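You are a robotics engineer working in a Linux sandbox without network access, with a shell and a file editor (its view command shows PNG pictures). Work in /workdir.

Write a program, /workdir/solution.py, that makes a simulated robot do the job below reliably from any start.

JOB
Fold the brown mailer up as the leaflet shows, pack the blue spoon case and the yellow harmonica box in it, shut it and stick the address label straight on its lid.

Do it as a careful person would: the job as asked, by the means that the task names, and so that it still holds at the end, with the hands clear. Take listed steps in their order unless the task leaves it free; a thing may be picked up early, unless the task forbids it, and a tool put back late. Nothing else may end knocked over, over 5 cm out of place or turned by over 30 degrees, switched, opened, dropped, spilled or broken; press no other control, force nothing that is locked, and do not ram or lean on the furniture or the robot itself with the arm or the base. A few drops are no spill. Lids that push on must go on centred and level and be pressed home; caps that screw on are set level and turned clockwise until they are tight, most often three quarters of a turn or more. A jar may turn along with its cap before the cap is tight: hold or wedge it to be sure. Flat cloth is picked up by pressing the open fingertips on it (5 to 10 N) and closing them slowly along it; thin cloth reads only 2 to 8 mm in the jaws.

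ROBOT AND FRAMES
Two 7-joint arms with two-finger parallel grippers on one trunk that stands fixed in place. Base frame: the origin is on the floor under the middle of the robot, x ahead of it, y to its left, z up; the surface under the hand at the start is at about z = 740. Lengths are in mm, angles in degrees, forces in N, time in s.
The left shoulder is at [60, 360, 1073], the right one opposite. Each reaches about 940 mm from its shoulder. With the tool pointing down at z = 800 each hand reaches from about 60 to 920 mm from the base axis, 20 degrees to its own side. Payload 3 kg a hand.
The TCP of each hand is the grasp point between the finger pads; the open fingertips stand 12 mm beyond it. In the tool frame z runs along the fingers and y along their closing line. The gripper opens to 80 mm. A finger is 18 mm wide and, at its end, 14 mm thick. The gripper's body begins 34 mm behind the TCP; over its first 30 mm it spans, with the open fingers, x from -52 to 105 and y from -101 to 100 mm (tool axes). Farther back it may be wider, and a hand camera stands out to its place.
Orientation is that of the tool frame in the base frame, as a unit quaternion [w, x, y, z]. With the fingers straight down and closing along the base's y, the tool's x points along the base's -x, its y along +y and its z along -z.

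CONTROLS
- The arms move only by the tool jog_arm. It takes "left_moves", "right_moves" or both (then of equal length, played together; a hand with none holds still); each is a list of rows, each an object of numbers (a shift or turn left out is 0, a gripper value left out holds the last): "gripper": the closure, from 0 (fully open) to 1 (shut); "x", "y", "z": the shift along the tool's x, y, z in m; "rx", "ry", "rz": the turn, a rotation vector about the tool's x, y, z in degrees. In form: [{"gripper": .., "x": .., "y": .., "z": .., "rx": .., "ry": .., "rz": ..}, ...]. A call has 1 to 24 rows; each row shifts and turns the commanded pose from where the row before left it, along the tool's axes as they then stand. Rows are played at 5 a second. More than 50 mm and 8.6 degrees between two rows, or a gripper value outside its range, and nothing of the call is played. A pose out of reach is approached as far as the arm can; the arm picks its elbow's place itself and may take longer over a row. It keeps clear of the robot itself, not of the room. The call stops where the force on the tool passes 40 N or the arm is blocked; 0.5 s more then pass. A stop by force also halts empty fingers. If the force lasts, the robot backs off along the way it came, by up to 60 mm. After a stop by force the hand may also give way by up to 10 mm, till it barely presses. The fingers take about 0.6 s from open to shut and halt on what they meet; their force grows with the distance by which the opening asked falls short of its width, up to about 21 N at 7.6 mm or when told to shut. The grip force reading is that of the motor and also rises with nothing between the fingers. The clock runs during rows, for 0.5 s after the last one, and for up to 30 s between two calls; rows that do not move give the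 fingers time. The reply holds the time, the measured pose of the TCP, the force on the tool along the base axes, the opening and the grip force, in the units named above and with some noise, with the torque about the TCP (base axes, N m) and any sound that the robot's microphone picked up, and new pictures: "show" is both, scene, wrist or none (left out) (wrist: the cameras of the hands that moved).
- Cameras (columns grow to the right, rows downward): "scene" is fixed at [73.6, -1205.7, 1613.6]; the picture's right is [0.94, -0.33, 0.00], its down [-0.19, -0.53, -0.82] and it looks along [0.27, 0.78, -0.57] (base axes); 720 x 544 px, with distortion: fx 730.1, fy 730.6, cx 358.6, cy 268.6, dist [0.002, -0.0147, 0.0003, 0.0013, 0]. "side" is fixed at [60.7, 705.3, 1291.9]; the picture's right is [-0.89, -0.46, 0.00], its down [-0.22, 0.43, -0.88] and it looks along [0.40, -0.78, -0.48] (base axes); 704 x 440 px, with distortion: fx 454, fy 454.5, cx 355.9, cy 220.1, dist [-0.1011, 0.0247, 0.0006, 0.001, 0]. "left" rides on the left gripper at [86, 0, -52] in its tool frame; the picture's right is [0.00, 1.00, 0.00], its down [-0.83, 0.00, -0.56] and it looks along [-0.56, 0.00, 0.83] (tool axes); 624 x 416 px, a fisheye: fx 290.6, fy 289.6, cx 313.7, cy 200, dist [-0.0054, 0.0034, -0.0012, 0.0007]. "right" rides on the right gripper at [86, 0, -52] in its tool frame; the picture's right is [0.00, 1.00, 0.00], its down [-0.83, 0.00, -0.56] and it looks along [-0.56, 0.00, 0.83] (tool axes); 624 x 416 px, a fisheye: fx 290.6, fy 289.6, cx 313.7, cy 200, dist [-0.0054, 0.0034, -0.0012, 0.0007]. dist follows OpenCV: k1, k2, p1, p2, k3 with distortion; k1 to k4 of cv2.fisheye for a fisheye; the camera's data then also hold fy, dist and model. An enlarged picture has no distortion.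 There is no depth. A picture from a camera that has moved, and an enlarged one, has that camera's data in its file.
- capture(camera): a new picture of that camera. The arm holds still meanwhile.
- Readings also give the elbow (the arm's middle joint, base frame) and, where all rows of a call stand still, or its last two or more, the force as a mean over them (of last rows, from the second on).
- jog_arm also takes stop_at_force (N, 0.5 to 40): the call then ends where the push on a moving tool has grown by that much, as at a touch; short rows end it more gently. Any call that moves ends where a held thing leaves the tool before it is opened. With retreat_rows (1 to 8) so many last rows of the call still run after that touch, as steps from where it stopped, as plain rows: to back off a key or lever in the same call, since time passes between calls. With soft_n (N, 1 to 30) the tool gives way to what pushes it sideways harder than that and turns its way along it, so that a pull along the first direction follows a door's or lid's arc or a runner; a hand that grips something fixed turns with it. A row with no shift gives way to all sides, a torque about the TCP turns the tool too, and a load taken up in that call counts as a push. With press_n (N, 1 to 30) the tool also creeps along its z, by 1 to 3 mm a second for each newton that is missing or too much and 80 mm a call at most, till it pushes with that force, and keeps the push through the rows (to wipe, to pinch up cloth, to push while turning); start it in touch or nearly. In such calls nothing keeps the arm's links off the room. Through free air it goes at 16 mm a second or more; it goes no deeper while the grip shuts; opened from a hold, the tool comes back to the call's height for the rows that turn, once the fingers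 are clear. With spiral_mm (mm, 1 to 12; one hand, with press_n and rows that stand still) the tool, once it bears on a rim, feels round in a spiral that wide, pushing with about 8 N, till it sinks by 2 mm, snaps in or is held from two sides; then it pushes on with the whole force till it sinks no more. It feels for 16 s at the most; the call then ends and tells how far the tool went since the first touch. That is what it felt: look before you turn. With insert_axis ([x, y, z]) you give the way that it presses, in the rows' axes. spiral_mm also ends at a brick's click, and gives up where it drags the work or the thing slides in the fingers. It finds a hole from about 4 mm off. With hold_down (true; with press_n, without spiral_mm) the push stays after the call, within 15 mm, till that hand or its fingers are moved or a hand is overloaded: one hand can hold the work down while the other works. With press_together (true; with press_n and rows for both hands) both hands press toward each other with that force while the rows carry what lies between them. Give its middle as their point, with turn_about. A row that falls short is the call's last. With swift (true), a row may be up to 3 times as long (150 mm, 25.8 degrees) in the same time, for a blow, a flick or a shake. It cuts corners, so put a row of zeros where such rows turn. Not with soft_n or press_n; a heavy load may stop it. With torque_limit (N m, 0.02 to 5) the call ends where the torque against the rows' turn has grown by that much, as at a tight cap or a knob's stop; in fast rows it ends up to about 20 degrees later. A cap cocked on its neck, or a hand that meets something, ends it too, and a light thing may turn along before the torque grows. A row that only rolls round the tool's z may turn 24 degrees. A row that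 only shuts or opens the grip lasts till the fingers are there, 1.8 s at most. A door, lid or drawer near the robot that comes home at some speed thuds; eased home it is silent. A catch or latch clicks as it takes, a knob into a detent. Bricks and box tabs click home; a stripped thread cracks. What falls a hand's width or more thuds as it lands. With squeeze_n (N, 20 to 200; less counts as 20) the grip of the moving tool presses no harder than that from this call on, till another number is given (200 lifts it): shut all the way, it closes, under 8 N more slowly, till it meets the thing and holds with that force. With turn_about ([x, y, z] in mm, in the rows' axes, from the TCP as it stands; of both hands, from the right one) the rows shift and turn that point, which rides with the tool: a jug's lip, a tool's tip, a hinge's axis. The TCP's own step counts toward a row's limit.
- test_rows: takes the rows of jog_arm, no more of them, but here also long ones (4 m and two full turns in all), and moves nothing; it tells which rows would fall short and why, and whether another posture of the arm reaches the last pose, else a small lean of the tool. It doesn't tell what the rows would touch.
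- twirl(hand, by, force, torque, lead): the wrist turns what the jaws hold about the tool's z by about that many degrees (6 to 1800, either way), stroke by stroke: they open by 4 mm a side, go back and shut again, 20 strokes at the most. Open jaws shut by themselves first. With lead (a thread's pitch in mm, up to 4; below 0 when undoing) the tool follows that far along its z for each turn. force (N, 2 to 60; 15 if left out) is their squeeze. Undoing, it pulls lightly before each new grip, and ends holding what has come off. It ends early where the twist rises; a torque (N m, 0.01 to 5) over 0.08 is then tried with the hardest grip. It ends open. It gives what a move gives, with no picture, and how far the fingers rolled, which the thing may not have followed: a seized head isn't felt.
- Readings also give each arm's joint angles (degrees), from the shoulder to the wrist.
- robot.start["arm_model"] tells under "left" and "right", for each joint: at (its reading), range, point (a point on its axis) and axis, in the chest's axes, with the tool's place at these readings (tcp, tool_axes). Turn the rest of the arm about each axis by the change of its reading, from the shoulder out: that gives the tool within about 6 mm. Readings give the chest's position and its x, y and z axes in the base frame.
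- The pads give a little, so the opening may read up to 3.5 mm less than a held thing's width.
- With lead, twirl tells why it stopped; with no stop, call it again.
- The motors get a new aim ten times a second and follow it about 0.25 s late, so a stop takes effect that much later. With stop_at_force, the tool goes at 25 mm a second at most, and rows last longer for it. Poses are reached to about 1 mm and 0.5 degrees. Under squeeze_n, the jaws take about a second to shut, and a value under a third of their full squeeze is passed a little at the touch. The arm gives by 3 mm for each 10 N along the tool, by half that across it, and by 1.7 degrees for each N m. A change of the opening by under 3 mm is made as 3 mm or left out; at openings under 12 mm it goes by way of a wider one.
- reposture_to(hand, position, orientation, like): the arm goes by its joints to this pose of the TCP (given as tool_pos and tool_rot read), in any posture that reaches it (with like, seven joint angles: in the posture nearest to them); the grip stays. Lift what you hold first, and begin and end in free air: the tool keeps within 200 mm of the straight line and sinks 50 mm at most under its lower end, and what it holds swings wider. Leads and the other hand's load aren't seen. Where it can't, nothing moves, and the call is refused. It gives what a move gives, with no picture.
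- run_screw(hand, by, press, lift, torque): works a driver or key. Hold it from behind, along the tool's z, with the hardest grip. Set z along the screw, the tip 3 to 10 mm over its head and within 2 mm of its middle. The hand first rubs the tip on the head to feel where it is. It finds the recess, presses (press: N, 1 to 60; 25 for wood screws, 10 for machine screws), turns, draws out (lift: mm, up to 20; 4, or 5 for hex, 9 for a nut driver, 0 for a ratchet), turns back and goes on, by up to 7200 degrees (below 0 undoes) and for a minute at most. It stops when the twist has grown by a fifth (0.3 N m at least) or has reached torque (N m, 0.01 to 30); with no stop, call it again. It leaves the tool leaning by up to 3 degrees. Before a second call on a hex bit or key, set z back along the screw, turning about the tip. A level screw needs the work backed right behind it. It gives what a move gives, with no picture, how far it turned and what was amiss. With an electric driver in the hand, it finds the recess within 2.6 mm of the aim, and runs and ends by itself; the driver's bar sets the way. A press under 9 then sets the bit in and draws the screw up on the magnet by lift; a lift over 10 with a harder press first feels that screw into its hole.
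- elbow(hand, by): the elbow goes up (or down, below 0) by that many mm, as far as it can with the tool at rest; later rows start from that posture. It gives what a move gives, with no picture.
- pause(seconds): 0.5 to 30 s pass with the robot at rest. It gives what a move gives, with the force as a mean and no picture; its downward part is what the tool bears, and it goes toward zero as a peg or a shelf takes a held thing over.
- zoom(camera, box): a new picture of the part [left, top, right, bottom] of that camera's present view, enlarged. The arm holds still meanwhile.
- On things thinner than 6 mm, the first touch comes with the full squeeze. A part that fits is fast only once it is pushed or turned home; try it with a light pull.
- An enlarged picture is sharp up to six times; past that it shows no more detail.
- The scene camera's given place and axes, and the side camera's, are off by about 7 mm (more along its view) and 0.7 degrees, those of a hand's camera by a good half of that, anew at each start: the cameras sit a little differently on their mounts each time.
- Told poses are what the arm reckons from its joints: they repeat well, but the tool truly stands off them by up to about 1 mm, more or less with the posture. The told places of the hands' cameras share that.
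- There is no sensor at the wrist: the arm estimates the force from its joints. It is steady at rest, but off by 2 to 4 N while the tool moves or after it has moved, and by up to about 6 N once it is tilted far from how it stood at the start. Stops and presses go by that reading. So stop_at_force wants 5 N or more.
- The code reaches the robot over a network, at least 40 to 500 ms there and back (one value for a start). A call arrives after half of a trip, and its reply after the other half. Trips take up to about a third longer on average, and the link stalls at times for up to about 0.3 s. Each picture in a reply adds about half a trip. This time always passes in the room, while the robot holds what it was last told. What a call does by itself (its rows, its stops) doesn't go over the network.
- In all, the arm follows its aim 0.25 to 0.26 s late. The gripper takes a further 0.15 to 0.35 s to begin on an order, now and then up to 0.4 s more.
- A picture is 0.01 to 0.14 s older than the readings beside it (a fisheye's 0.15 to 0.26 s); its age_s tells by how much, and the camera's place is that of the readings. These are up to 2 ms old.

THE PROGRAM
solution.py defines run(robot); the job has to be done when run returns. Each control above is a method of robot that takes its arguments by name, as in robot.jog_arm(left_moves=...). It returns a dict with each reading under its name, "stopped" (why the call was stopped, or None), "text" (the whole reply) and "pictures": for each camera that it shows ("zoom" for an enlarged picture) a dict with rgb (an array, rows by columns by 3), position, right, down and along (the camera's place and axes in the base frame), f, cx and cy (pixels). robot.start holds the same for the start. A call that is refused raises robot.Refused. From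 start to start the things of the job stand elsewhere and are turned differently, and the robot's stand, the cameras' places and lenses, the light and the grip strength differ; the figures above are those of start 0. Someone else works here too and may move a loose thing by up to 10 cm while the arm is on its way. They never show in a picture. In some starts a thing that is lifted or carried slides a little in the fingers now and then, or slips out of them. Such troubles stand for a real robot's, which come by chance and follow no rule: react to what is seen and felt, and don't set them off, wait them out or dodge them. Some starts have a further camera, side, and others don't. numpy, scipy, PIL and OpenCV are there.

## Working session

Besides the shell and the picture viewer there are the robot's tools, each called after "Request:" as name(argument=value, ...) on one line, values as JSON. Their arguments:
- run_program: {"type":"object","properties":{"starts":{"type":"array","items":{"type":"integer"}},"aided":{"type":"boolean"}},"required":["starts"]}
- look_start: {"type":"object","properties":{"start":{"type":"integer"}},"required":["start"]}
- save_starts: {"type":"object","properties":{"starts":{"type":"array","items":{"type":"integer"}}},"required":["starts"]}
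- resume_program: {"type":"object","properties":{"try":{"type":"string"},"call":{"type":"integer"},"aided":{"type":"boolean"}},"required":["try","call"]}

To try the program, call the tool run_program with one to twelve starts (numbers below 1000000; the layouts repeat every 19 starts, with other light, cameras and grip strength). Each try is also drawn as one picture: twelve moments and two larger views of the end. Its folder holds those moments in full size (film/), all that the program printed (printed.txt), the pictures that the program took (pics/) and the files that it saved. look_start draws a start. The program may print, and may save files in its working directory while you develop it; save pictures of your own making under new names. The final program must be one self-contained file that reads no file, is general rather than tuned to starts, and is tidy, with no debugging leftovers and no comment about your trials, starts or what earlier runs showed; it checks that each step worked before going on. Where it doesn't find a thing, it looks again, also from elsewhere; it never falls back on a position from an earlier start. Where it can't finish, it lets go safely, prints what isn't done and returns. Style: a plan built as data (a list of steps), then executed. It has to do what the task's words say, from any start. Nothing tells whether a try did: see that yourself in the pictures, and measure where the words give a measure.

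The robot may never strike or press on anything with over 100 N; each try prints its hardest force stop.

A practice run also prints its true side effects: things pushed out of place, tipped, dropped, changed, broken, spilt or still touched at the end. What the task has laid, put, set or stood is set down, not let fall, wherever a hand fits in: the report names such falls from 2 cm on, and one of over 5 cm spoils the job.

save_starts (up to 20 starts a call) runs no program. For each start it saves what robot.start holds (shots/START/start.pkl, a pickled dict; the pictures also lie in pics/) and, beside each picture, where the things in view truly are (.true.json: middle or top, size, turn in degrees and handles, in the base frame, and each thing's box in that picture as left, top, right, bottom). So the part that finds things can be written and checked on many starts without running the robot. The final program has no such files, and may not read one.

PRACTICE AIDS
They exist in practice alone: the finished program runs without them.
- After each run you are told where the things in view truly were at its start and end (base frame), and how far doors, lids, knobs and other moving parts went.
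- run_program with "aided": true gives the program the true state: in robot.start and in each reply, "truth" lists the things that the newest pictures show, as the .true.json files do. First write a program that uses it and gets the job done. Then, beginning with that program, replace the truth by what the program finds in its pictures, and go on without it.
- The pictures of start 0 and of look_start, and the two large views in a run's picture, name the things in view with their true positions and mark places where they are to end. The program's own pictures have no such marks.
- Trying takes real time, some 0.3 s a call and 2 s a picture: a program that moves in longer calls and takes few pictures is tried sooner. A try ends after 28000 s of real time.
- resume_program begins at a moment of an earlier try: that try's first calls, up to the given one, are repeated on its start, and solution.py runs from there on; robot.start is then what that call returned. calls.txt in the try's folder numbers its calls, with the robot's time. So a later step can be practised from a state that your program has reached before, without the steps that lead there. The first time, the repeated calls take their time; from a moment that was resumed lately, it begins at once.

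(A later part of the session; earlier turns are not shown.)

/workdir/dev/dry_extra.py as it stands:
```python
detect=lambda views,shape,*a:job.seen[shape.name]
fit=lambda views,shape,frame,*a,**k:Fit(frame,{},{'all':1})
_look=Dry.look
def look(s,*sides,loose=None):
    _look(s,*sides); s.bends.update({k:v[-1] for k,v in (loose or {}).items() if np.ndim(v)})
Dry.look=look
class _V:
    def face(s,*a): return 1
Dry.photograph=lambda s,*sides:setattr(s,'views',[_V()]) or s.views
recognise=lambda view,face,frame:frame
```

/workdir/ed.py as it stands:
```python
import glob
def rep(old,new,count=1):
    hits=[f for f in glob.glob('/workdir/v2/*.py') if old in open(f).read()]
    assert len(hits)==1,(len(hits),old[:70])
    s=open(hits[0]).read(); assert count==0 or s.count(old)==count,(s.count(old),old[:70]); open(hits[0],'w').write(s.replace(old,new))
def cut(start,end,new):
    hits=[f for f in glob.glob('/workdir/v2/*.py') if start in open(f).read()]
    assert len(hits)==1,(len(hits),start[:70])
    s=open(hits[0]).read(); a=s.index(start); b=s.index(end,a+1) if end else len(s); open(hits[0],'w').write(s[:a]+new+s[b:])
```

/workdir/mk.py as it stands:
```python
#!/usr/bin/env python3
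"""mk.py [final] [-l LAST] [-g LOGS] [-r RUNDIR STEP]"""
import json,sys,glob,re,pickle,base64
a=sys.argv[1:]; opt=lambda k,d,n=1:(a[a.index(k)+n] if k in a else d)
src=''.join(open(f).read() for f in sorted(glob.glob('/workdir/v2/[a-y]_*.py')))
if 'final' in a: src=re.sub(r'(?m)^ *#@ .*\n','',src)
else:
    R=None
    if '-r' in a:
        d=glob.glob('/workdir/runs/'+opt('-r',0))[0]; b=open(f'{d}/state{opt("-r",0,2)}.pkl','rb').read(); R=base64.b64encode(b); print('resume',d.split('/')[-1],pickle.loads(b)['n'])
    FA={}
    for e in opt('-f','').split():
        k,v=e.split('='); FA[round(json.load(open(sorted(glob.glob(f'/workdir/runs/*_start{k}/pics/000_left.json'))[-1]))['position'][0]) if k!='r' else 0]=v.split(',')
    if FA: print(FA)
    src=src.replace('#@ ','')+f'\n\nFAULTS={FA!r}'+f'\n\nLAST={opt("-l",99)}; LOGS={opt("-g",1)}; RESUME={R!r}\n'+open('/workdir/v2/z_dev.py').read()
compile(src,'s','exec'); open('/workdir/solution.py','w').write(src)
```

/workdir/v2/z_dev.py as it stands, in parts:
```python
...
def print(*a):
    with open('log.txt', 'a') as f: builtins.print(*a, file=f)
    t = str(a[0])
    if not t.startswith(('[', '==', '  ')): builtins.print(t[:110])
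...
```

```bash
cd /workdir && python3 - <<'E'
exec(open('/workdir/ed.py').read())
s=open('v2/e_fold.py').read(); print(repr(s[-120:]))
E
./mk.py -g 0 && T=10 python3 dev/dry.py 1 16 1 2>&1 | tail
```

```text
'HT_LID)\n    wall = NAME[side] + " wall"\n    require(job.shows({wall: 90}, {wall: 50}), f"the {wall} has sprung open")\n\n\n'
Traceback (most recent call last):
  File "/workdir/dev/dry.py", line 62, in <module>
    r.step=n; step.action(job,*step.arguments)
              ~~~~~~~~~~~^^^^^^^^^^^^^^^^^^^^^
  File "<string>", line 1209, in pack
  File "<string>", line 1183, in pick
  File "<string>", line 698, in find
IndexError: pop from empty list
```

```bash
cd /workdir && T=10 python3 dev/dry.py 1 11 1 2>&1 | tail; python3 -m pyflakes solution.py 2>&1 | head
```

```text
7 fold_side job.go(side, *jaws((60, 52, 26, 55), (58, 38, 20,  | -2 hand10 hand10 [-8, -30, 5] [-11, 28, 18]
7 fold_side job.go(side, *jaws((80, 17, 0, 26)), step=2) | -4 hand10 hand10 [-8, -30, 5] [-16, 23, 20]
7 fold_side job.go(side, *jaws((87, 19.5, 0, 18)), step=1.5) | -3 hand10 hand10 [-8, -30, 5] [-16, 23, 20]
7 fold_side job.go(side, *jaws((97.5, 24, 2, 4)), step=1.5) | 0 hand10 hand10 [-8, -30, 5] [-15, 23, 20]
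7 fold_side job.go(side, *jaws((97.5, z, 0, 4)), step=1) | 3 hand10 hand10 [-8, -30, 5] [-14, 24, 19]
7 fold_side job.go(side, astride(17, 16)) | 2 hand10 hand10 [-8, -30, 5] [-16, 23, 20]
7 fold_side job.go(side, astride(9.5, 16), step=1.5) | 3 hand10 hand10 [-8, -30, 5] [-16, 23, 20]
7 fold_side job.go(side, astride(20, 26)) | 2 hand10 hand10 [-8, -30, 5] [-16, 23, 20]
7 fold_side job.go(side, astride(90, 26)) | 8 hand10 hand11 [-8, -30, 5] [-20, 19, 24]
python3.13: No module named pyflakes
```

Request:
run_program(starts=[69,70,71,72,73,74,75,76,77,78,79,80], aided=true)

```text
start 69: the program ran to its end; ended at 816 s after 431 calls; force stops 0; side effects: none; picture: runs/093_start69/film.png
truly, at the start (base frame, mm): brown mailer middle [563.0, -29.0, 741.0], turned -61.0 degrees; blue spoon case middle [613.0, 335.0, 756.0], turned -63.0 degrees; brown mailer inside top [566.0, -27.0, 743.0], turned -61.0 degrees; yellow harmonica box middle [693.0, 371.0, 757.0], turned -70.0 degrees; address label middle [560.0, -475.0, 815.0], turned -77.0 degrees; brown mailer right inner wall middle [657.0, -203.0, 741.0], turned to 0.0 degrees (shut 90.0, open 0.0); brown mailer right wall top middle [642.0, -174.0, 741.0], turned to 0.0 degrees (shut 90.0, open 0.0); brown mailer right outer wall middle [626.0, -145.0, 741.0], turned to 0.0 degrees (shut 90.0, open 0.0); brown mailer right front ear middle [543.0, -186.0, 741.0], turned to -0.0 degrees (shut 90.0, open 0.0); brown mailer right back ear middle [705.0, -97.0, 741.0], turned to 0.0 degrees (shut 90.0, open 0.0); label feeder middle [594.0, -466.0, 777.0], turned -77.0 degrees; brown mailer front wall middle [481.0, -73.0, 741.0], turned to 0.0 degrees (shut 90.0, open 0.0);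 brown mailer left back ear middle [582.0, 128.0, 741.0], turned to 0.0 degrees (shut 90.0, open 0.0); brown mailer left inner wall middle [468.0, 145.0, 741.0], turned to 0.0 degrees (shut 90.0, open 0.0); sold tray middle [653.0, 353.0, 745.0], turned -66.0 degrees; brown mailer left lid wing middle [672.0, 161.0, 741.0], turned to 0.0 degrees (shut 90.0, open 0.0)
truly, at the end (base frame, mm): brown mailer middle [463.0, 3.0, 741.0], turned -89.0 degrees; blue spoon case middle [503.0, 5.0, 754.0], turned -89.0 degrees; brown mailer inside top [467.0, 3.0, 743.0], turned -89.0 degrees; yellow harmonica box middle [445.0, 1.0, 755.0], turned -89.0 degrees; address label middle [460.0, -16.0, 800.0], turned -90.0 degrees; brown mailer left wall top middle [462.0, 104.0, 801.0], turned to 89.9 degrees (shut 90.0, open 0.0); brown mailer right wall top middle [463.0, -97.0, 801.0], turned to 86.8 degrees (shut 90.0, open 0.0); brown mailer left lid wing middle [462.0, 95.0, 776.0], turned to 91.5 degrees (shut 90.0, open 0.0); brown mailer right lid wing middle [464.0, -89.0, 776.0], turned to 90.0 degrees (shut 90.0, open 0.0); brown mailer left outer wall middle [462.0, 107.0, 771.0], turned to 89.5 degrees (shut 90.0, open 0.0); brown mailer right outer wall middle [464.0, -100.0, 771.0], turned to 89.5 degrees (shut 90.0, open 0.0); brown mailer left inner wall middle [462.0, 100.0, 771.0], turned to 89.4 degrees (shut 90.0, open 0.0); brown mailer right inner wall middle [463.0, -93.0, 772.0], turned to 92.5 degrees (shut 90.0, open 0.0); brown mailer left back ear middle [497.0, 104.0, 769.0], turned to 89.6 degrees (shut 90.0, open 0.0); brown mailer right back ear middle [499.0, -96.0, 769.0], turned to 89.6 degrees (shut 90.0, open 0.0); brown mailer left front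 ear middle [426.0, 103.0, 770.0], turned to 89.6 degrees (shut 90.0, open 0.0)
truly, parts that move: brown mailer right inner wall turns from 90 (shut) to 0 (open) degrees: 0 at the start, 0 to 109.3 on the way, 92.5 at the end; brown mailer right wall top turns from 90 (shut) to 0 (open) degrees: 0 at the start, 0 to 99.2 on the way, 86.8 at the end; brown mailer right outer wall turns from 90 (shut) to 0 (open) degrees: 0 at the start, 0 to 90.4 on the way, 89.5 at the end; brown mailer right front ear turns from 90 (shut) to 0 (open) degrees: -0 at the start, -59.7 to 155.8 on the way, 89.6 at the end; brown mailer right back ear turns from 90 (shut) to 0 (open) degrees: 0 at the start, 0 to 155.1 on the way, 89.6 at the end; brown mailer front wall turns from 90 (shut) to 0 (open) degrees: 0 at the start, 0 to 155.4 on the way, 89.7 at the end; brown mailer left back ear turns from 90 (shut) to 0 (open) degrees: 0 at the start, 0 to 157.7 on the way, 89.6 at the end; brown mailer left inner wall turns from 90 (shut) to 0 (open) degrees: 0 at the start, 0 to 109.3 on the way, 89.4 at the end
raise the back wall: reposture_to was refused: it found no way there; nothing moved
The mailer is folded, packed, shut and labelled.

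start 70: the program ran to its end; ended at 929 s after 456 calls; force stops 1, the hardest at 40 N; side effects: none; picture: runs/093_start70/film.png
truly, at the start (base frame, mm): brown mailer middle [351.0, -23.0, 741.0], turned -92.0 degrees; blue spoon case middle [570.0, 223.0, 756.0], turned 60.0 degrees; brown mailer inside top [355.0, -23.0, 743.0], turned -92.0 degrees; yellow harmonica box middle [496.0, 270.0, 757.0], turned 53.0 degrees; address label middle [420.0, -470.0, 815.0], turned -117.0 degrees; brown mailer right back ear middle [440.0, -154.0, 741.0], turned to 0.0 degrees (shut 90.0, open 0.0); brown mailer right lid wing middle [535.0, -143.0, 741.0], turned to 0.0 degrees (shut 90.0, open 0.0); brown mailer right wall top middle [346.0, -189.0, 741.0], turned to 0.0 degrees (shut 90.0, open 0.0); brown mailer right outer wall middle [347.0, -156.0, 741.0], turned to 0.0 degrees (shut 90.0, open 0.0); brown mailer right inner wall middle [345.0, -221.0, 741.0], turned to 0.0 degrees (shut 90.0, open 0.0); brown mailer back wall middle [445.0, -26.0, 741.0], turned to -0.0 degrees (shut 90.0, open 0.0); brown mailer lid middle [537.0, -29.0, 741.0], turned to -0.0 degrees (shut 90.0, open 0.0); sold tray middle [533.0, 246.0, 745.0], turned 57.0 degrees; brown mailer tuck flap middle [625.0, -32.0, 741.0], turned to -0.0 degrees (shut 90.0, open 0.0); brown mailer right front ear middle [255.0, -148.0, 741.0], turned to 0.0 degrees (shut 90.0, open 0.0); brown mailer left lid wing middle [542.0, 85.0, 741.0], turned to 0.0 degrees (shut 90.0, open 0.0)
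truly, at the end (base frame, mm): brown mailer middle [460.0, -62.0, 741.0], turned -90.0 degrees; blue spoon case middle [501.0, -62.0, 754.0], turned 91.0 degrees; brown mailer inside top [464.0, -62.0, 743.0], turned -90.0 degrees; yellow harmonica box middle [439.0, -63.0, 755.0], turned 91.0 degrees; address label middle [458.0, -81.0, 800.0], turned -90.0 degrees; brown mailer right wall top middle [461.0, -162.0, 801.0], turned to 87.2 degrees (shut 90.0, open 0.0); brown mailer left wall top middle [460.0, 38.0, 801.0], turned to 88.3 degrees (shut 90.0, open 0.0); brown mailer right lid wing middle [461.0, -153.0, 776.0], turned to 92.5 degrees (shut 90.0, open 0.0); brown mailer left lid wing middle [460.0, 29.0, 776.0], turned to 93.0 degrees (shut 90.0, open 0.0); brown mailer right outer wall middle [461.0, -165.0, 771.0], turned to 89.5 degrees (shut 90.0, open 0.0); brown mailer right inner wall middle [461.0, -158.0, 772.0], turned to 92.1 degrees (shut 90.0, open 0.0); brown mailer left outer wall middle [460.0, 42.0, 771.0], turned to 89.5 degrees (shut 90.0, open 0.0); brown mailer left inner wall middle [460.0, 34.0, 772.0], turned to 91.0 degrees (shut 90.0, open 0.0); brown mailer right back ear middle [496.0, -162.0, 769.0], turned to 89.6 degrees (shut 90.0, open 0.0); brown mailer left back ear middle [495.0, 38.0, 769.0], turned to 89.6 degrees (shut 90.0, open 0.0); brown mailer right front ear middle [425.0, -162.0, 770.0], turned to 89.6 degrees (shut 90.0, open 0.0)
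truly, parts that move: brown mailer right back ear turns from 90 (shut) to 0 (open) degrees: 0 at the start, 0 to 155.9 on the way, 89.6 at the end; brown mailer right lid wing turns from 90 (shut) to 0 (open) degrees: 0 at the start, -1.5 to 161.7 on the way, 92.5 at the end; brown mailer right wall top turns from 90 (shut) to 0 (open) degrees: 0 at the start, 0 to 99.1 on the way, 87.2 at the end; brown mailer right outer wall turns from 90 (shut) to 0 (open) degrees: 0 at the start, 0 to 90.4 on the way, 89.5 at the end; brown mailer right inner wall turns from 90 (shut) to 0 (open) degrees: 0 at the start, 0 to 102.3 on the way, 92.1 at the end; brown mailer back wall turns from 90 (shut) to 0 (open) degrees: -0 at the start, -0.1 to 107 on the way, 90.6 at the end; brown mailer lid turns from 90 (shut) to 0 (open) degrees: -0 at the start, -110.7 to 91.5 on the way, 91.5 at the end; brown mailer tuck flap turns from 90 (shut) to 0 (open) degrees: -0 at the start, -0 to 113.4 on the way, 88 at the end
lay the blank square: stopped in row 5 (left hand): the force on the tool passed its limit at 40 N (the readin
The mailer is folded, packed, shut and labelled.

start 71: the program ran to its end; ended at 861 s after 451 calls; force stops 1, the hardest at 40 N; side effects: none; picture: runs/093_start71/film.png
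truly, at the start (base frame, mm): brown mailer middle [415.0, -95.0, 741.0], turned -61.0 degrees; blue spoon case middle [450.0, 367.0, 756.0], turned 145.0 degrees; brown mailer inside top [418.0, -93.0, 743.0], turned -61.0 degrees; yellow harmonica box middle [396.0, 298.0, 757.0], turned 138.0 degrees; address label middle [371.0, -423.0, 815.0], turned -87.0 degrees; brown mailer right back ear middle [558.0, -162.0, 741.0], turned to 0.0 degrees (shut 90.0, open 0.0); brown mailer right wall top middle [496.0, -240.0, 741.0], turned to 0.0 degrees (shut 90.0, open 0.0); brown mailer right inner wall middle [512.0, -268.0, 741.0], turned to 0.0 degrees (shut 90.0, open 0.0); brown mailer right lid wing middle [634.0, -103.0, 741.0], turned to 0.0 degrees (shut 90.0, open 0.0); brown mailer right outer wall middle [480.0, -211.0, 741.0], turned to 0.0 degrees (shut 90.0, open 0.0); sold tray middle [423.0, 332.0, 745.0], turned 142.0 degrees; brown mailer back wall middle [497.0, -49.0, 741.0], turned to -0.0 degrees (shut 90.0, open 0.0); brown mailer left lid wing middle [522.0, 96.0, 741.0], turned to 0.0 degrees (shut 90.0, open 0.0); brown mailer lid middle [577.0, -4.0, 741.0], turned to 0.0 degrees (shut 90.0, open 0.0); brown mailer right front ear middle [398.0, -252.0, 741.0], turned to -0.0 degrees (shut 90.0, open 0.0); brown mailer tuck flap middle [654.0, 39.0, 741.0], turned to -0.0 degrees (shut 90.0, open 0.0)
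truly, at the end (base frame, mm): brown mailer middle [466.0, 3.0, 741.0], turned -91.0 degrees; blue spoon case middle [505.0, 3.0, 754.0], turned 90.0 degrees; brown mailer inside top [470.0, 3.0, 743.0], turned -91.0 degrees; yellow harmonica box middle [447.0, 2.0, 755.0], turned 91.0 degrees; address label middle [463.0, -15.0, 800.0], turned -91.0 degrees; brown mailer right wall top middle [465.0, -97.0, 801.0], turned to 88.0 degrees (shut 90.0, open 0.0); brown mailer left wall top middle [467.0, 104.0, 801.0], turned to 87.9 degrees (shut 90.0, open 0.0); brown mailer right lid wing middle [465.0, -87.0, 776.0], turned to 94.3 degrees (shut 90.0, open 0.0); brown mailer left lid wing middle [467.0, 93.0, 776.0], turned to 94.9 degrees (shut 90.0, open 0.0); brown mailer right outer wall middle [465.0, -100.0, 771.0], turned to 89.5 degrees (shut 90.0, open 0.0); brown mailer right inner wall middle [465.0, -93.0, 772.0], turned to 91.3 degrees (shut 90.0, open 0.0); brown mailer left outer wall middle [467.0, 107.0, 771.0], turned to 89.5 degrees (shut 90.0, open 0.0); brown mailer left inner wall middle [467.0, 100.0, 772.0], turned to 91.4 degrees (shut 90.0, open 0.0); brown mailer right back ear middle [500.0, -97.0, 769.0], turned to 89.6 degrees (shut 90.0, open 0.0); brown mailer left back ear middle [502.0, 103.0, 769.0], turned to 89.6 degrees (shut 90.0, open 0.0); brown mailer right front ear middle [429.0, -96.0, 770.0], turned to 89.6 degrees (shut 90.0, open 0.0)
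truly, parts that move: brown mailer right back ear turns from 90 (shut) to 0 (open) degrees: 0 at the start, 0 to 156.9 on the way, 89.6 at the end; brown mailer right wall top turns from 90 (shut) to 0 (open) degrees: 0 at the start, 0 to 99.1 on the way, 88 at the end; brown mailer right inner wall turns from 90 (shut) to 0 (open) degrees: 0 at the start, 0 to 109.6 on the way, 91.3 at the end; brown mailer right lid wing turns from 90 (shut) to 0 (open) degrees: 0 at the start, -1.5 to 165.2 on the way, 94.3 at the end; brown mailer right outer wall turns from 90 (shut) to 0 (open) degrees: 0 at the start, 0 to 90.4 on the way, 89.5 at the end; brown mailer back wall turns from 90 (shut) to 0 (open) degrees: -0 at the start, -0 to 107.7 on the way, 90.6 at the end; brown mailer left lid wing turns from 90 (shut) to 0 (open) degrees: 0 at the start, -1.5 to 166.3 on the way, 94.9 at the end; brown mailer lid turns from 90 (shut) to 0 (open) degrees: 0 at the start, -110.4 to 91.5 on the way, 91.5 at the end
shut the lid: stopped in row 10 (left hand): the force on the tool passed its limit at 40 N (the readings are 
The mailer is folded, packed, shut and labelled.

start 72: the program ran to its end; ended at 848 s after 432 calls; force stops 0; side effects: none; picture: runs/093_start72/film.png
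truly, at the start (base frame, mm): brown mailer middle [411.0, -217.0, 741.0], turned -88.0 degrees; blue spoon case middle [513.0, 204.0, 756.0], turned -44.0 degrees; brown mailer inside top [415.0, -217.0, 743.0], turned -88.0 degrees; yellow harmonica box middle [577.0, 264.0, 757.0], turned -51.0 degrees; address label middle [434.0, -565.0, 815.0], turned -71.0 degrees; sold tray middle [545.0, 234.0, 745.0], turned -47.0 degrees; brown mailer right outer wall middle [415.0, -350.0, 741.0], turned to 0.0 degrees (shut 90.0, open 0.0); brown mailer right wall top middle [416.0, -383.0, 741.0], turned to 0.0 degrees (shut 90.0, open 0.0); brown mailer right back ear middle [507.0, -343.0, 741.0], turned to 0.0 degrees (shut 90.0, open 0.0); brown mailer right inner wall middle [417.0, -415.0, 741.0], turned to 0.0 degrees (shut 90.0, open 0.0); brown mailer right front ear middle [323.0, -348.0, 741.0], turned to -0.0 degrees (shut 90.0, open 0.0); brown mailer back wall middle [505.0, -214.0, 741.0], turned to -0.0 degrees (shut 90.0, open 0.0); brown mailer front wall middle [318.0, -220.0, 741.0], turned to 0.0 degrees (shut 90.0, open 0.0); label feeder middle [468.0, -553.0, 777.0], turned -71.0 degrees; brown mailer right lid wing middle [601.0, -325.0, 741.0], turned to 0.0 degrees (shut 90.0, open 0.0); brown mailer left lid wing middle [595.0, -98.0, 741.0], turned to 0.0 degrees (shut 90.0, open 0.0)
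truly, at the end (base frame, mm): brown mailer middle [463.0, -78.0, 741.0], turned -89.0 degrees; blue spoon case middle [504.0, -76.0, 754.0], turned -89.0 degrees; brown mailer inside top [467.0, -78.0, 743.0], turned -89.0 degrees; yellow harmonica box middle [446.0, -79.0, 755.0], turned -88.0 degrees; address label middle [461.0, -99.0, 800.0], turned -89.0 degrees; brown mailer right wall top middle [465.0, -178.0, 801.0], turned to 84.5 degrees (shut 90.0, open 0.0); brown mailer left wall top middle [461.0, 22.0, 801.0], turned to 88.1 degrees (shut 90.0, open 0.0); brown mailer right lid wing middle [465.0, -170.0, 776.0], turned to 91.3 degrees (shut 90.0, open 0.0); brown mailer left lid wing middle [461.0, 13.0, 776.0], turned to 91.5 degrees (shut 90.0, open 0.0); brown mailer right outer wall middle [465.0, -182.0, 771.0], turned to 89.6 degrees (shut 90.0, open 0.0); brown mailer right inner wall middle [465.0, -175.0, 772.0], turned to 94.7 degrees (shut 90.0, open 0.0); brown mailer left outer wall middle [461.0, 25.0, 771.0], turned to 89.5 degrees (shut 90.0, open 0.0); brown mailer left inner wall middle [461.0, 18.0, 772.0], turned to 91.2 degrees (shut 90.0, open 0.0); brown mailer right back ear middle [500.0, -178.0, 769.0], turned to 89.6 degrees (shut 90.0, open 0.0); brown mailer left back ear middle [496.0, 22.0, 769.0], turned to 89.6 degrees (shut 90.0, open 0.0); brown mailer right front ear middle [429.0, -179.0, 770.0], turned to 89.6 degrees (shut 90.0, open 0.0)
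truly, parts that move: brown mailer right outer wall turns from 90 (shut) to 0 (open) degrees: 0 at the start, 0 to 90.4 on the way, 89.6 at the end; brown mailer right wall top turns from 90 (shut) to 0 (open) degrees: 0 at the start, 0 to 99.2 on the way, 84.5 at the end; brown mailer right back ear turns from 90 (shut) to 0 (open) degrees: 0 at the start, 0 to 154.8 on the way, 89.6 at the end; brown mailer right inner wall turns from 90 (shut) to 0 (open) degrees: 0 at the start, 0 to 108.3 on the way, 94.7 at the end; brown mailer right front ear turns from 90 (shut) to 0 (open) degrees: -0 at the start, -52.1 to 157.6 on the way, 89.6 at the end; brown mailer back wall turns from 90 (shut) to 0 (open) degrees: -0 at the start, -0 to 108 on the way, 90.6 at the end; brown mailer front wall turns from 90 (shut) to 0 (open) degrees: 0 at the start, 0 to 153.2 on the way, 89.4 at the end; brown mailer right lid wing turns from 90 (shut) to 0 (open) degrees: 0 at the start, -1.5 to 159.5 on the way, 91.3 at the end
The mailer is folded, packed, shut and labelled.

start 73: the program ran to its end; ended at 1037 s after 470 calls; force stops 2, the hardest at 40 N; side effects: none; picture: runs/093_start73/film.png
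truly, at the start (base frame, mm): brown mailer middle [353.0, -74.0, 741.0], turned -79.0 degrees; blue spoon case middle [505.0, 298.0, 756.0], turned -72.0 degrees; brown mailer inside top [357.0, -74.0, 743.0], turned -79.0 degrees; yellow harmonica box middle [590.0, 320.0, 757.0], turned -79.0 degrees; address label middle [396.0, -412.0, 815.0], turned -74.0 degrees; brown mailer left lid wing middle [515.0, 72.0, 741.0], turned to 0.0 degrees (shut 90.0, open 0.0); brown mailer right back ear middle [467.0, -183.0, 741.0], turned to 0.0 degrees (shut 90.0, open 0.0); label feeder middle [430.0, -402.0, 777.0], turned -74.0 degrees; sold tray middle [548.0, 309.0, 745.0], turned -75.0 degrees; brown mailer right inner wall middle [390.0, -269.0, 741.0], turned to 0.0 degrees (shut 90.0, open 0.0); brown mailer right wall top middle [384.0, -237.0, 741.0], turned to 0.0 degrees (shut 90.0, open 0.0); brown mailer right outer wall middle [378.0, -205.0, 741.0], turned to 0.0 degrees (shut 90.0, open 0.0); brown mailer left back ear middle [419.0, 69.0, 741.0], turned to 0.0 degrees (shut 90.0, open 0.0); brown mailer right lid wing middle [558.0, -151.0, 741.0], turned to 0.0 degrees (shut 90.0, open 0.0); brown mailer tuck flap middle [622.0, -23.0, 741.0], turned to -0.0 degrees (shut 90.0, open 0.0); brown mailer lid middle [535.0, -40.0, 741.0], turned to 0.0 degrees (shut 90.0, open 0.0)
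truly, at the end (base frame, mm): brown mailer middle [463.0, 4.0, 741.0], turned -89.0 degrees; blue spoon case middle [503.0, 6.0, 754.0], turned -89.0 degrees; brown mailer inside top [467.0, 4.0, 743.0], turned -89.0 degrees; yellow harmonica box middle [442.0, 3.0, 755.0], turned -88.0 degrees; address label middle [461.0, -14.0, 800.0], turned -90.0 degrees; brown mailer right wall top middle [464.0, -96.0, 801.0], turned to 87.2 degrees (shut 90.0, open 0.0); brown mailer left wall top middle [462.0, 104.0, 801.0], turned to 88.7 degrees (shut 90.0, open 0.0); brown mailer right lid wing middle [465.0, -87.0, 776.0], turned to 90.7 degrees (shut 90.0, open 0.0); brown mailer left lid wing middle [462.0, 96.0, 776.0], turned to 91.9 degrees (shut 90.0, open 0.0); brown mailer right outer wall middle [465.0, -99.0, 771.0], turned to 89.5 degrees (shut 90.0, open 0.0); brown mailer right inner wall middle [464.0, -92.0, 772.0], turned to 92.1 degrees (shut 90.0, open 0.0); brown mailer left outer wall middle [462.0, 108.0, 771.0], turned to 89.5 degrees (shut 90.0, open 0.0); brown mailer left inner wall middle [462.0, 101.0, 772.0], turned to 90.6 degrees (shut 90.0, open 0.0); brown mailer right back ear middle [500.0, -95.0, 769.0], turned to 89.6 degrees (shut 90.0, open 0.0); brown mailer left back ear middle [497.0, 105.0, 769.0], turned to 89.6 degrees (shut 90.0, open 0.0); brown mailer right front ear middle [429.0, -96.0, 770.0], turned to 89.6 degrees (shut 90.0, open 0.0)
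truly, parts that move: brown mailer left lid wing turns from 90 (shut) to 0 (open) degrees: 0 at the start, -1.4 to 159.7 on the way, 91.9 at the end; brown mailer right back ear turns from 90 (shut) to 0 (open) degrees: 0 at the start, 0 to 154.8 on the way, 89.6 at the end; brown mailer right inner wall turns from 90 (shut) to 0 (open) degrees: 0 at the start, 0 to 113 on the way, 92.1 at the end; brown mailer right wall top turns from 90 (shut) to 0 (open) degrees: 0 at the start, 0 to 98.8 on the way, 87.2 at the end; brown mailer right outer wall turns from 90 (shut) to 0 (open) degrees: 0 at the start, 0 to 90.4 on the way, 89.5 at the end; brown mailer left back ear turns from 90 (shut) to 0 (open) degrees: 0 at the start, 0 to 155.8 on the way, 89.6 at the end; brown mailer right lid wing turns from 90 (shut) to 0 (open) degrees: 0 at the start, -1.4 to 158.2 on the way, 90.7 at the end; brown mailer tuck flap turns from 90 (shut) to 0 (open) degrees: -0 at the start, -0.3 to 113.5 on the way, 88 at the end
raise the front wall: stopped in row 4 (left hand): the force on the tool passed its limit at 40 N (the readin
shut the lid: stopped in row 11 (left hand): the force on the tool passed its limit at 40 N (the readings are 
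The mailer is folded, packed, shut and labelled.

start 74: the program ran to its end; ended at 794 s after 455 calls; force stops 1, the hardest at 40 N; side effects: none; picture: runs/093_start74/film.png
truly, at the start (base frame, mm): brown mailer middle [382.0, 50.0, 741.0], turned -75.0 degrees; blue spoon case middle [376.0, 442.0, 756.0], turned -137.0 degrees; brown mailer inside top [386.0, 51.0, 743.0], turned -75.0 degrees; yellow harmonica box middle [433.0, 375.0, 757.0], turned -144.0 degrees; address label middle [376.0, -316.0, 815.0], turned -69.0 degrees; brown mailer right back ear middle [505.0, -51.0, 741.0], turned to 0.0 degrees (shut 90.0, open 0.0); brown mailer right lid wing middle [592.0, -12.0, 741.0], turned to 0.0 degrees (shut 90.0, open 0.0); brown mailer lid middle [561.0, 98.0, 741.0], turned to 0.0 degrees (shut 90.0, open 0.0); brown mailer back wall middle [473.0, 74.0, 741.0], turned to -0.0 degrees (shut 90.0, open 0.0); brown mailer right outer wall middle [417.0, -79.0, 741.0], turned to 0.0 degrees (shut 90.0, open 0.0); brown mailer right wall top middle [425.0, -111.0, 741.0], turned to 0.0 degrees (shut 90.0, open 0.0); brown mailer right inner wall middle [434.0, -142.0, 741.0], turned to 0.0 degrees (shut 90.0, open 0.0); brown mailer left lid wing middle [533.0, 208.0, 741.0], turned to 0.0 degrees (shut 90.0, open 0.0); sold tray middle [404.0, 408.0, 745.0], turned -140.0 degrees; brown mailer tuck flap middle [646.0, 121.0, 741.0], turned to -0.0 degrees (shut 90.0, open 0.0); brown mailer left back ear middle [438.0, 198.0, 741.0], turned to 0.0 degrees (shut 90.0, open 0.0)
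truly, at the end (base frame, mm): brown mailer middle [479.0, -8.0, 741.0], turned -91.0 degrees; blue spoon case middle [503.0, -2.0, 754.0], turned -88.0 degrees; brown mailer inside top [483.0, -8.0, 743.0], turned -91.0 degrees; yellow harmonica box middle [462.0, -7.0, 755.0], turned -89.0 degrees; address label middle [476.0, -26.0, 800.0], turned -91.0 degrees; brown mailer right wall top middle [478.0, -108.0, 801.0], turned to 82.1 degrees (shut 90.0, open 0.0); brown mailer left wall top middle [480.0, 92.0, 801.0], turned to 88.7 degrees (shut 90.0, open 0.0); brown mailer right lid wing middle [478.0, -100.0, 776.0], turned to 90.3 degrees (shut 90.0, open 0.0); brown mailer left lid wing middle [480.0, 84.0, 776.0], turned to 91.4 degrees (shut 90.0, open 0.0); brown mailer right outer wall middle [477.0, -111.0, 771.0], turned to 89.6 degrees (shut 90.0, open 0.0); brown mailer right inner wall middle [478.0, -104.0, 772.0], turned to 97.1 degrees (shut 90.0, open 0.0); brown mailer left outer wall middle [480.0, 96.0, 771.0], turned to 89.5 degrees (shut 90.0, open 0.0); brown mailer left inner wall middle [480.0, 89.0, 772.0], turned to 90.6 degrees (shut 90.0, open 0.0); brown mailer right back ear middle [513.0, -108.0, 769.0], turned to 89.6 degrees (shut 90.0, open 0.0); brown mailer left back ear middle [515.0, 92.0, 769.0], turned to 89.6 degrees (shut 90.0, open 0.0); brown mailer left front ear middle [445.0, 93.0, 770.0], turned to 89.6 degrees (shut 90.0, open 0.0)
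truly, parts that move: brown mailer right back ear turns from 90 (shut) to 0 (open) degrees: 0 at the start, 0 to 154.7 on the way, 89.6 at the end; brown mailer right lid wing turns from 90 (shut) to 0 (open) degrees: 0 at the start, -1.4 to 158.9 on the way, 90.3 at the end; brown mailer lid turns from 90 (shut) to 0 (open) degrees: 0 at the start, -110 to 91.5 on the way, 91.5 at the end; brown mailer back wall turns from 90 (shut) to 0 (open) degrees: -0 at the start, -0.1 to 107.1 on the way, 90.6 at the end; brown mailer right outer wall turns from 90 (shut) to 0 (open) degrees: 0 at the start, 0 to 90.4 on the way, 89.6 at the end; brown mailer right wall top turns from 90 (shut) to 0 (open) degrees: 0 at the start, 0 to 98.4 on the way, 82.1 at the end; brown mailer right inner wall turns from 90 (shut) to 0 (open) degrees: 0 at the start, 0 to 109.3 on the way, 97.1 at the end; brown mailer left lid wing turns from 90 (shut) to 0 (open) degrees: 0 at the start, -1.5 to 160.4 on the way, 91.4 at the end
raise the front wall: stopped in row 7 (left hand): the force on the tool passed its limit at 40 N (the readin
The mailer is folded, packed, shut and labelled.

start 75: the program ran to its end; ended at 859 s after 429 calls; force stops 0; side effects: none; picture: runs/093_start75/film.png
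truly, at the start (base frame, mm): brown mailer middle [486.0, -87.0, 741.0], turned -66.0 degrees; blue spoon case middle [509.0, 349.0, 756.0], turned -132.0 degrees; brown mailer inside top [490.0, -85.0, 743.0], turned -66.0 degrees; yellow harmonica box middle [572.0, 287.0, 757.0], turned -139.0 degrees; address label middle [558.0, -388.0, 815.0], turned -93.0 degrees; brown mailer right wall top middle [555.0, -238.0, 741.0], turned to 0.0 degrees (shut 90.0, open 0.0); brown mailer right outer wall middle [541.0, -208.0, 741.0], turned to 0.0 degrees (shut 90.0, open 0.0); brown mailer right inner wall middle [568.0, -267.0, 741.0], turned to 0.0 degrees (shut 90.0, open 0.0); brown mailer right front ear middle [455.0, -242.0, 741.0], turned to -0.0 degrees (shut 90.0, open 0.0); label feeder middle [593.0, -389.0, 777.0], turned -93.0 degrees; brown mailer right back ear middle [623.0, -166.0, 741.0], turned to 0.0 degrees (shut 90.0, open 0.0); brown mailer front wall middle [401.0, -125.0, 741.0], turned to 0.0 degrees (shut 90.0, open 0.0); brown mailer left lid wing middle [609.0, 94.0, 741.0], turned to 0.0 degrees (shut 90.0, open 0.0); brown mailer back wall middle [571.0, -48.0, 741.0], turned to -0.0 degrees (shut 90.0, open 0.0); brown mailer left back ear middle [517.0, 68.0, 741.0], turned to 0.0 degrees (shut 90.0, open 0.0); sold tray middle [540.0, 318.0, 745.0], turned -135.0 degrees
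truly, at the end (base frame, mm): brown mailer middle [462.0, 0.0, 741.0], turned -90.0 degrees; blue spoon case middle [502.0, 3.0, 754.0], turned -90.0 degrees; brown mailer inside top [466.0, 0.0, 743.0], turned -90.0 degrees; yellow harmonica box middle [443.0, -2.0, 755.0], turned -89.0 degrees; address label middle [458.0, -16.0, 800.0], turned -91.0 degrees; brown mailer left wall top middle [461.0, 100.0, 801.0], turned to 86.0 degrees (shut 90.0, open 0.0); brown mailer right wall top middle [462.0, -100.0, 801.0], turned to 87.9 degrees (shut 90.0, open 0.0); brown mailer left lid wing middle [461.0, 92.0, 776.0], turned to 91.6 degrees (shut 90.0, open 0.0); brown mailer right lid wing middle [462.0, -91.0, 776.0], turned to 92.7 degrees (shut 90.0, open 0.0); brown mailer left outer wall middle [461.0, 104.0, 771.0], turned to 89.5 degrees (shut 90.0, open 0.0); brown mailer left inner wall middle [461.0, 97.0, 772.0], turned to 93.3 degrees (shut 90.0, open 0.0); brown mailer right outer wall middle [462.0, -103.0, 771.0], turned to 89.5 degrees (shut 90.0, open 0.0); brown mailer right inner wall middle [462.0, -96.0, 772.0], turned to 91.4 degrees (shut 90.0, open 0.0); brown mailer left back ear middle [496.0, 100.0, 769.0], turned to 89.6 degrees (shut 90.0, open 0.0); brown mailer right back ear middle [497.0, -100.0, 769.0], turned to 89.6 degrees (shut 90.0, open 0.0); brown mailer left front ear middle [426.0, 100.0, 770.0], turned to 89.6 degrees (shut 90.0, open 0.0)
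truly, parts that move: brown mailer right wall top turns from 90 (shut) to 0 (open) degrees: 0 at the start, 0 to 98.9 on the way, 87.9 at the end; brown mailer right outer wall turns from 90 (shut) to 0 (open) degrees: 0 at the start, 0 to 90.4 on the way, 89.5 at the end; brown mailer right inner wall turns from 90 (shut) to 0 (open) degrees: 0 at the start, 0 to 105.3 on the way, 91.4 at the end; brown mailer right front ear turns from 90 (shut) to 0 (open) degrees: -0 at the start, -41.1 to 156.1 on the way, 89.6 at the end; brown mailer right back ear turns from 90 (shut) to 0 (open) degrees: 0 at the start, 0 to 154.6 on the way, 89.6 at the end; brown mailer front wall turns from 90 (shut) to 0 (open) degrees: 0 at the start, 0 to 150.1 on the way, 89.8 at the end; brown mailer left lid wing turns from 90 (shut) to 0 (open) degrees: 0 at the start, -1.5 to 159.9 on the way, 91.6 at the end; brown mailer back wall turns from 90 (shut) to 0 (open) degrees: -0 at the start, -0 to 106.8 on the way, 90.6 at the end
The mailer is folded, packed, shut and labelled.

start 76: the program ran to its end; ended at 516 s after 274 calls; force stops 3, the hardest at 45 N; side effects: none; picture: runs/093_start76/film.png
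truly, at the start (base frame, mm): brown mailer middle [456.0, -197.0, 741.0], turned -41.0 degrees; blue spoon case middle [379.0, 305.0, 756.0], turned -179.0 degrees; brown mailer inside top [458.0, -194.0, 743.0], turned -41.0 degrees; yellow harmonica box middle [376.0, 217.0, 757.0], turned 174.0 degrees; address label middle [412.0, -521.0, 815.0], turned -59.0 degrees; brown mailer left lid wing middle [493.0, 18.0, 741.0], turned to 0.0 degrees (shut 90.0, open 0.0); brown mailer left back ear middle [420.0, -43.0, 741.0], turned to 0.0 degrees (shut 90.0, open 0.0); brown mailer lid middle [578.0, -58.0, 741.0], turned to 0.0 degrees (shut 90.0, open 0.0); label feeder middle [442.0, -503.0, 777.0], turned -59.0 degrees; brown mailer tuck flap middle [636.0, 9.0, 741.0], turned to -0.0 degrees (shut 90.0, open 0.0); brown mailer right front ear middle [492.0, -351.0, 741.0], turned to -0.0 degrees (shut 90.0, open 0.0); brown mailer back wall middle [518.0, -127.0, 741.0], turned to -0.0 degrees (shut 90.0, open 0.0); brown mailer left outer wall middle [356.0, -110.0, 741.0], turned to 0.0 degrees (shut 90.0, open 0.0); brown mailer left wall top middle [331.0, -88.0, 741.0], turned to 0.0 degrees (shut 90.0, open 0.0); brown mailer right outer wall middle [556.0, -285.0, 741.0], turned to 0.0 degrees (shut 90.0, open 0.0); brown mailer left inner wall middle [307.0, -67.0, 741.0], turned to 0.0 degrees (shut 90.0, open 0.0)
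truly, at the end (base frame, mm): brown mailer middle [529.0, 28.0, 741.0], turned -92.0 degrees; blue spoon case middle [378.0, 305.0, 756.0], turned -179.0 degrees; brown mailer inside top [533.0, 28.0, 743.0], turned -92.0 degrees; yellow harmonica box middle [376.0, 217.0, 757.0], turned 174.0 degrees; address label middle [412.0, -521.0, 815.0], turned -59.0 degrees; brown mailer left front ear middle [495.0, 130.0, 772.0], turned to 88.3 degrees (shut 90.0, open 0.0); brown mailer left back ear middle [589.0, 126.0, 781.0], turned to 89.4 degrees (shut 90.0, open 0.0); brown mailer right inner wall middle [525.0, -105.0, 809.0], turned to 13.5 degrees (shut 90.0, open 0.0); brown mailer right wall top middle [525.0, -121.0, 781.0], turned to 70.6 degrees (shut 90.0, open 0.0); brown mailer left outer wall middle [533.0, 160.0, 744.0], turned to 5.7 degrees (shut 90.0, open 0.0); brown mailer left wall top middle [534.0, 193.0, 748.0], turned to 0.6 degrees (shut 90.0, open 0.0); brown mailer left lid wing middle [668.0, 137.0, 842.0], turned to -1.3 degrees (shut 90.0, open 0.0); brown mailer left inner wall middle [535.0, 225.0, 752.0], turned to 0.4 degrees (shut 90.0, open 0.0); brown mailer right outer wall middle [525.0, -99.0, 760.0], turned to 37.7 degrees (shut 90.0, open 0.0); brown mailer right front ear middle [488.0, -72.0, 772.0], turned to 87.7 degrees (shut 90.0, open 0.0); brown mailer front wall middle [463.0, 30.0, 771.0], turned to 85.7 degrees (shut 90.0, open 0.0)
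truly, parts that move: brown mailer left lid wing turns from 90 (shut) to 0 (open) degrees: 0 at the start, -1.4 to 0.7 on the way, -1.3 at the end; brown mailer left back ear turns from 90 (shut) to 0 (open) degrees: 0 at the start, 0 to 155.9 on the way, 89.4 at the end; brown mailer lid turns from 90 (shut) to 0 (open) degrees: 0 at the start, -1.3 to 8.3 on the way, -0.9 at the end; brown mailer tuck flap turns from 90 (shut) to 0 (open) degrees: -0 at the start, -0 to -0 on the way, -0 at the end; brown mailer right front ear turns from 90 (shut) to 0 (open) degrees: -0 at the start, -44 to 155.6 on the way, 87.7 at the end; brown mailer back wall turns from 90 (shut) to 0 (open) degrees: -0 at the start, -0 to 106.7 on the way, 58.1 at the end; brown mailer left outer wall turns from 90 (shut) to 0 (open) degrees: 0 at the start, 0 to 20.6 on the way, 5.7 at the end; brown mailer left wall top turns from 90 (shut) to 0 (open) degrees: 0 at the start, 0 to 1.5 on the way, 0.6 at the end
fold the right side: stopped in row 12 (right hand): the force on the tool passed its limit at 45 N (the readi
fold the right side: stopped in row 13 (right hand): the force on the tool passed its limit at 44 N (the readi
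fold the right side: stopped in row 5 (right hand): the force on the tool passed its limit at 41 N (the readin
Not done:

start 77: the program ran to its end; ended at 941 s after 523 calls; force stops 2, the hardest at 40 N; side effects: none; picture: runs/093_start77/film.png
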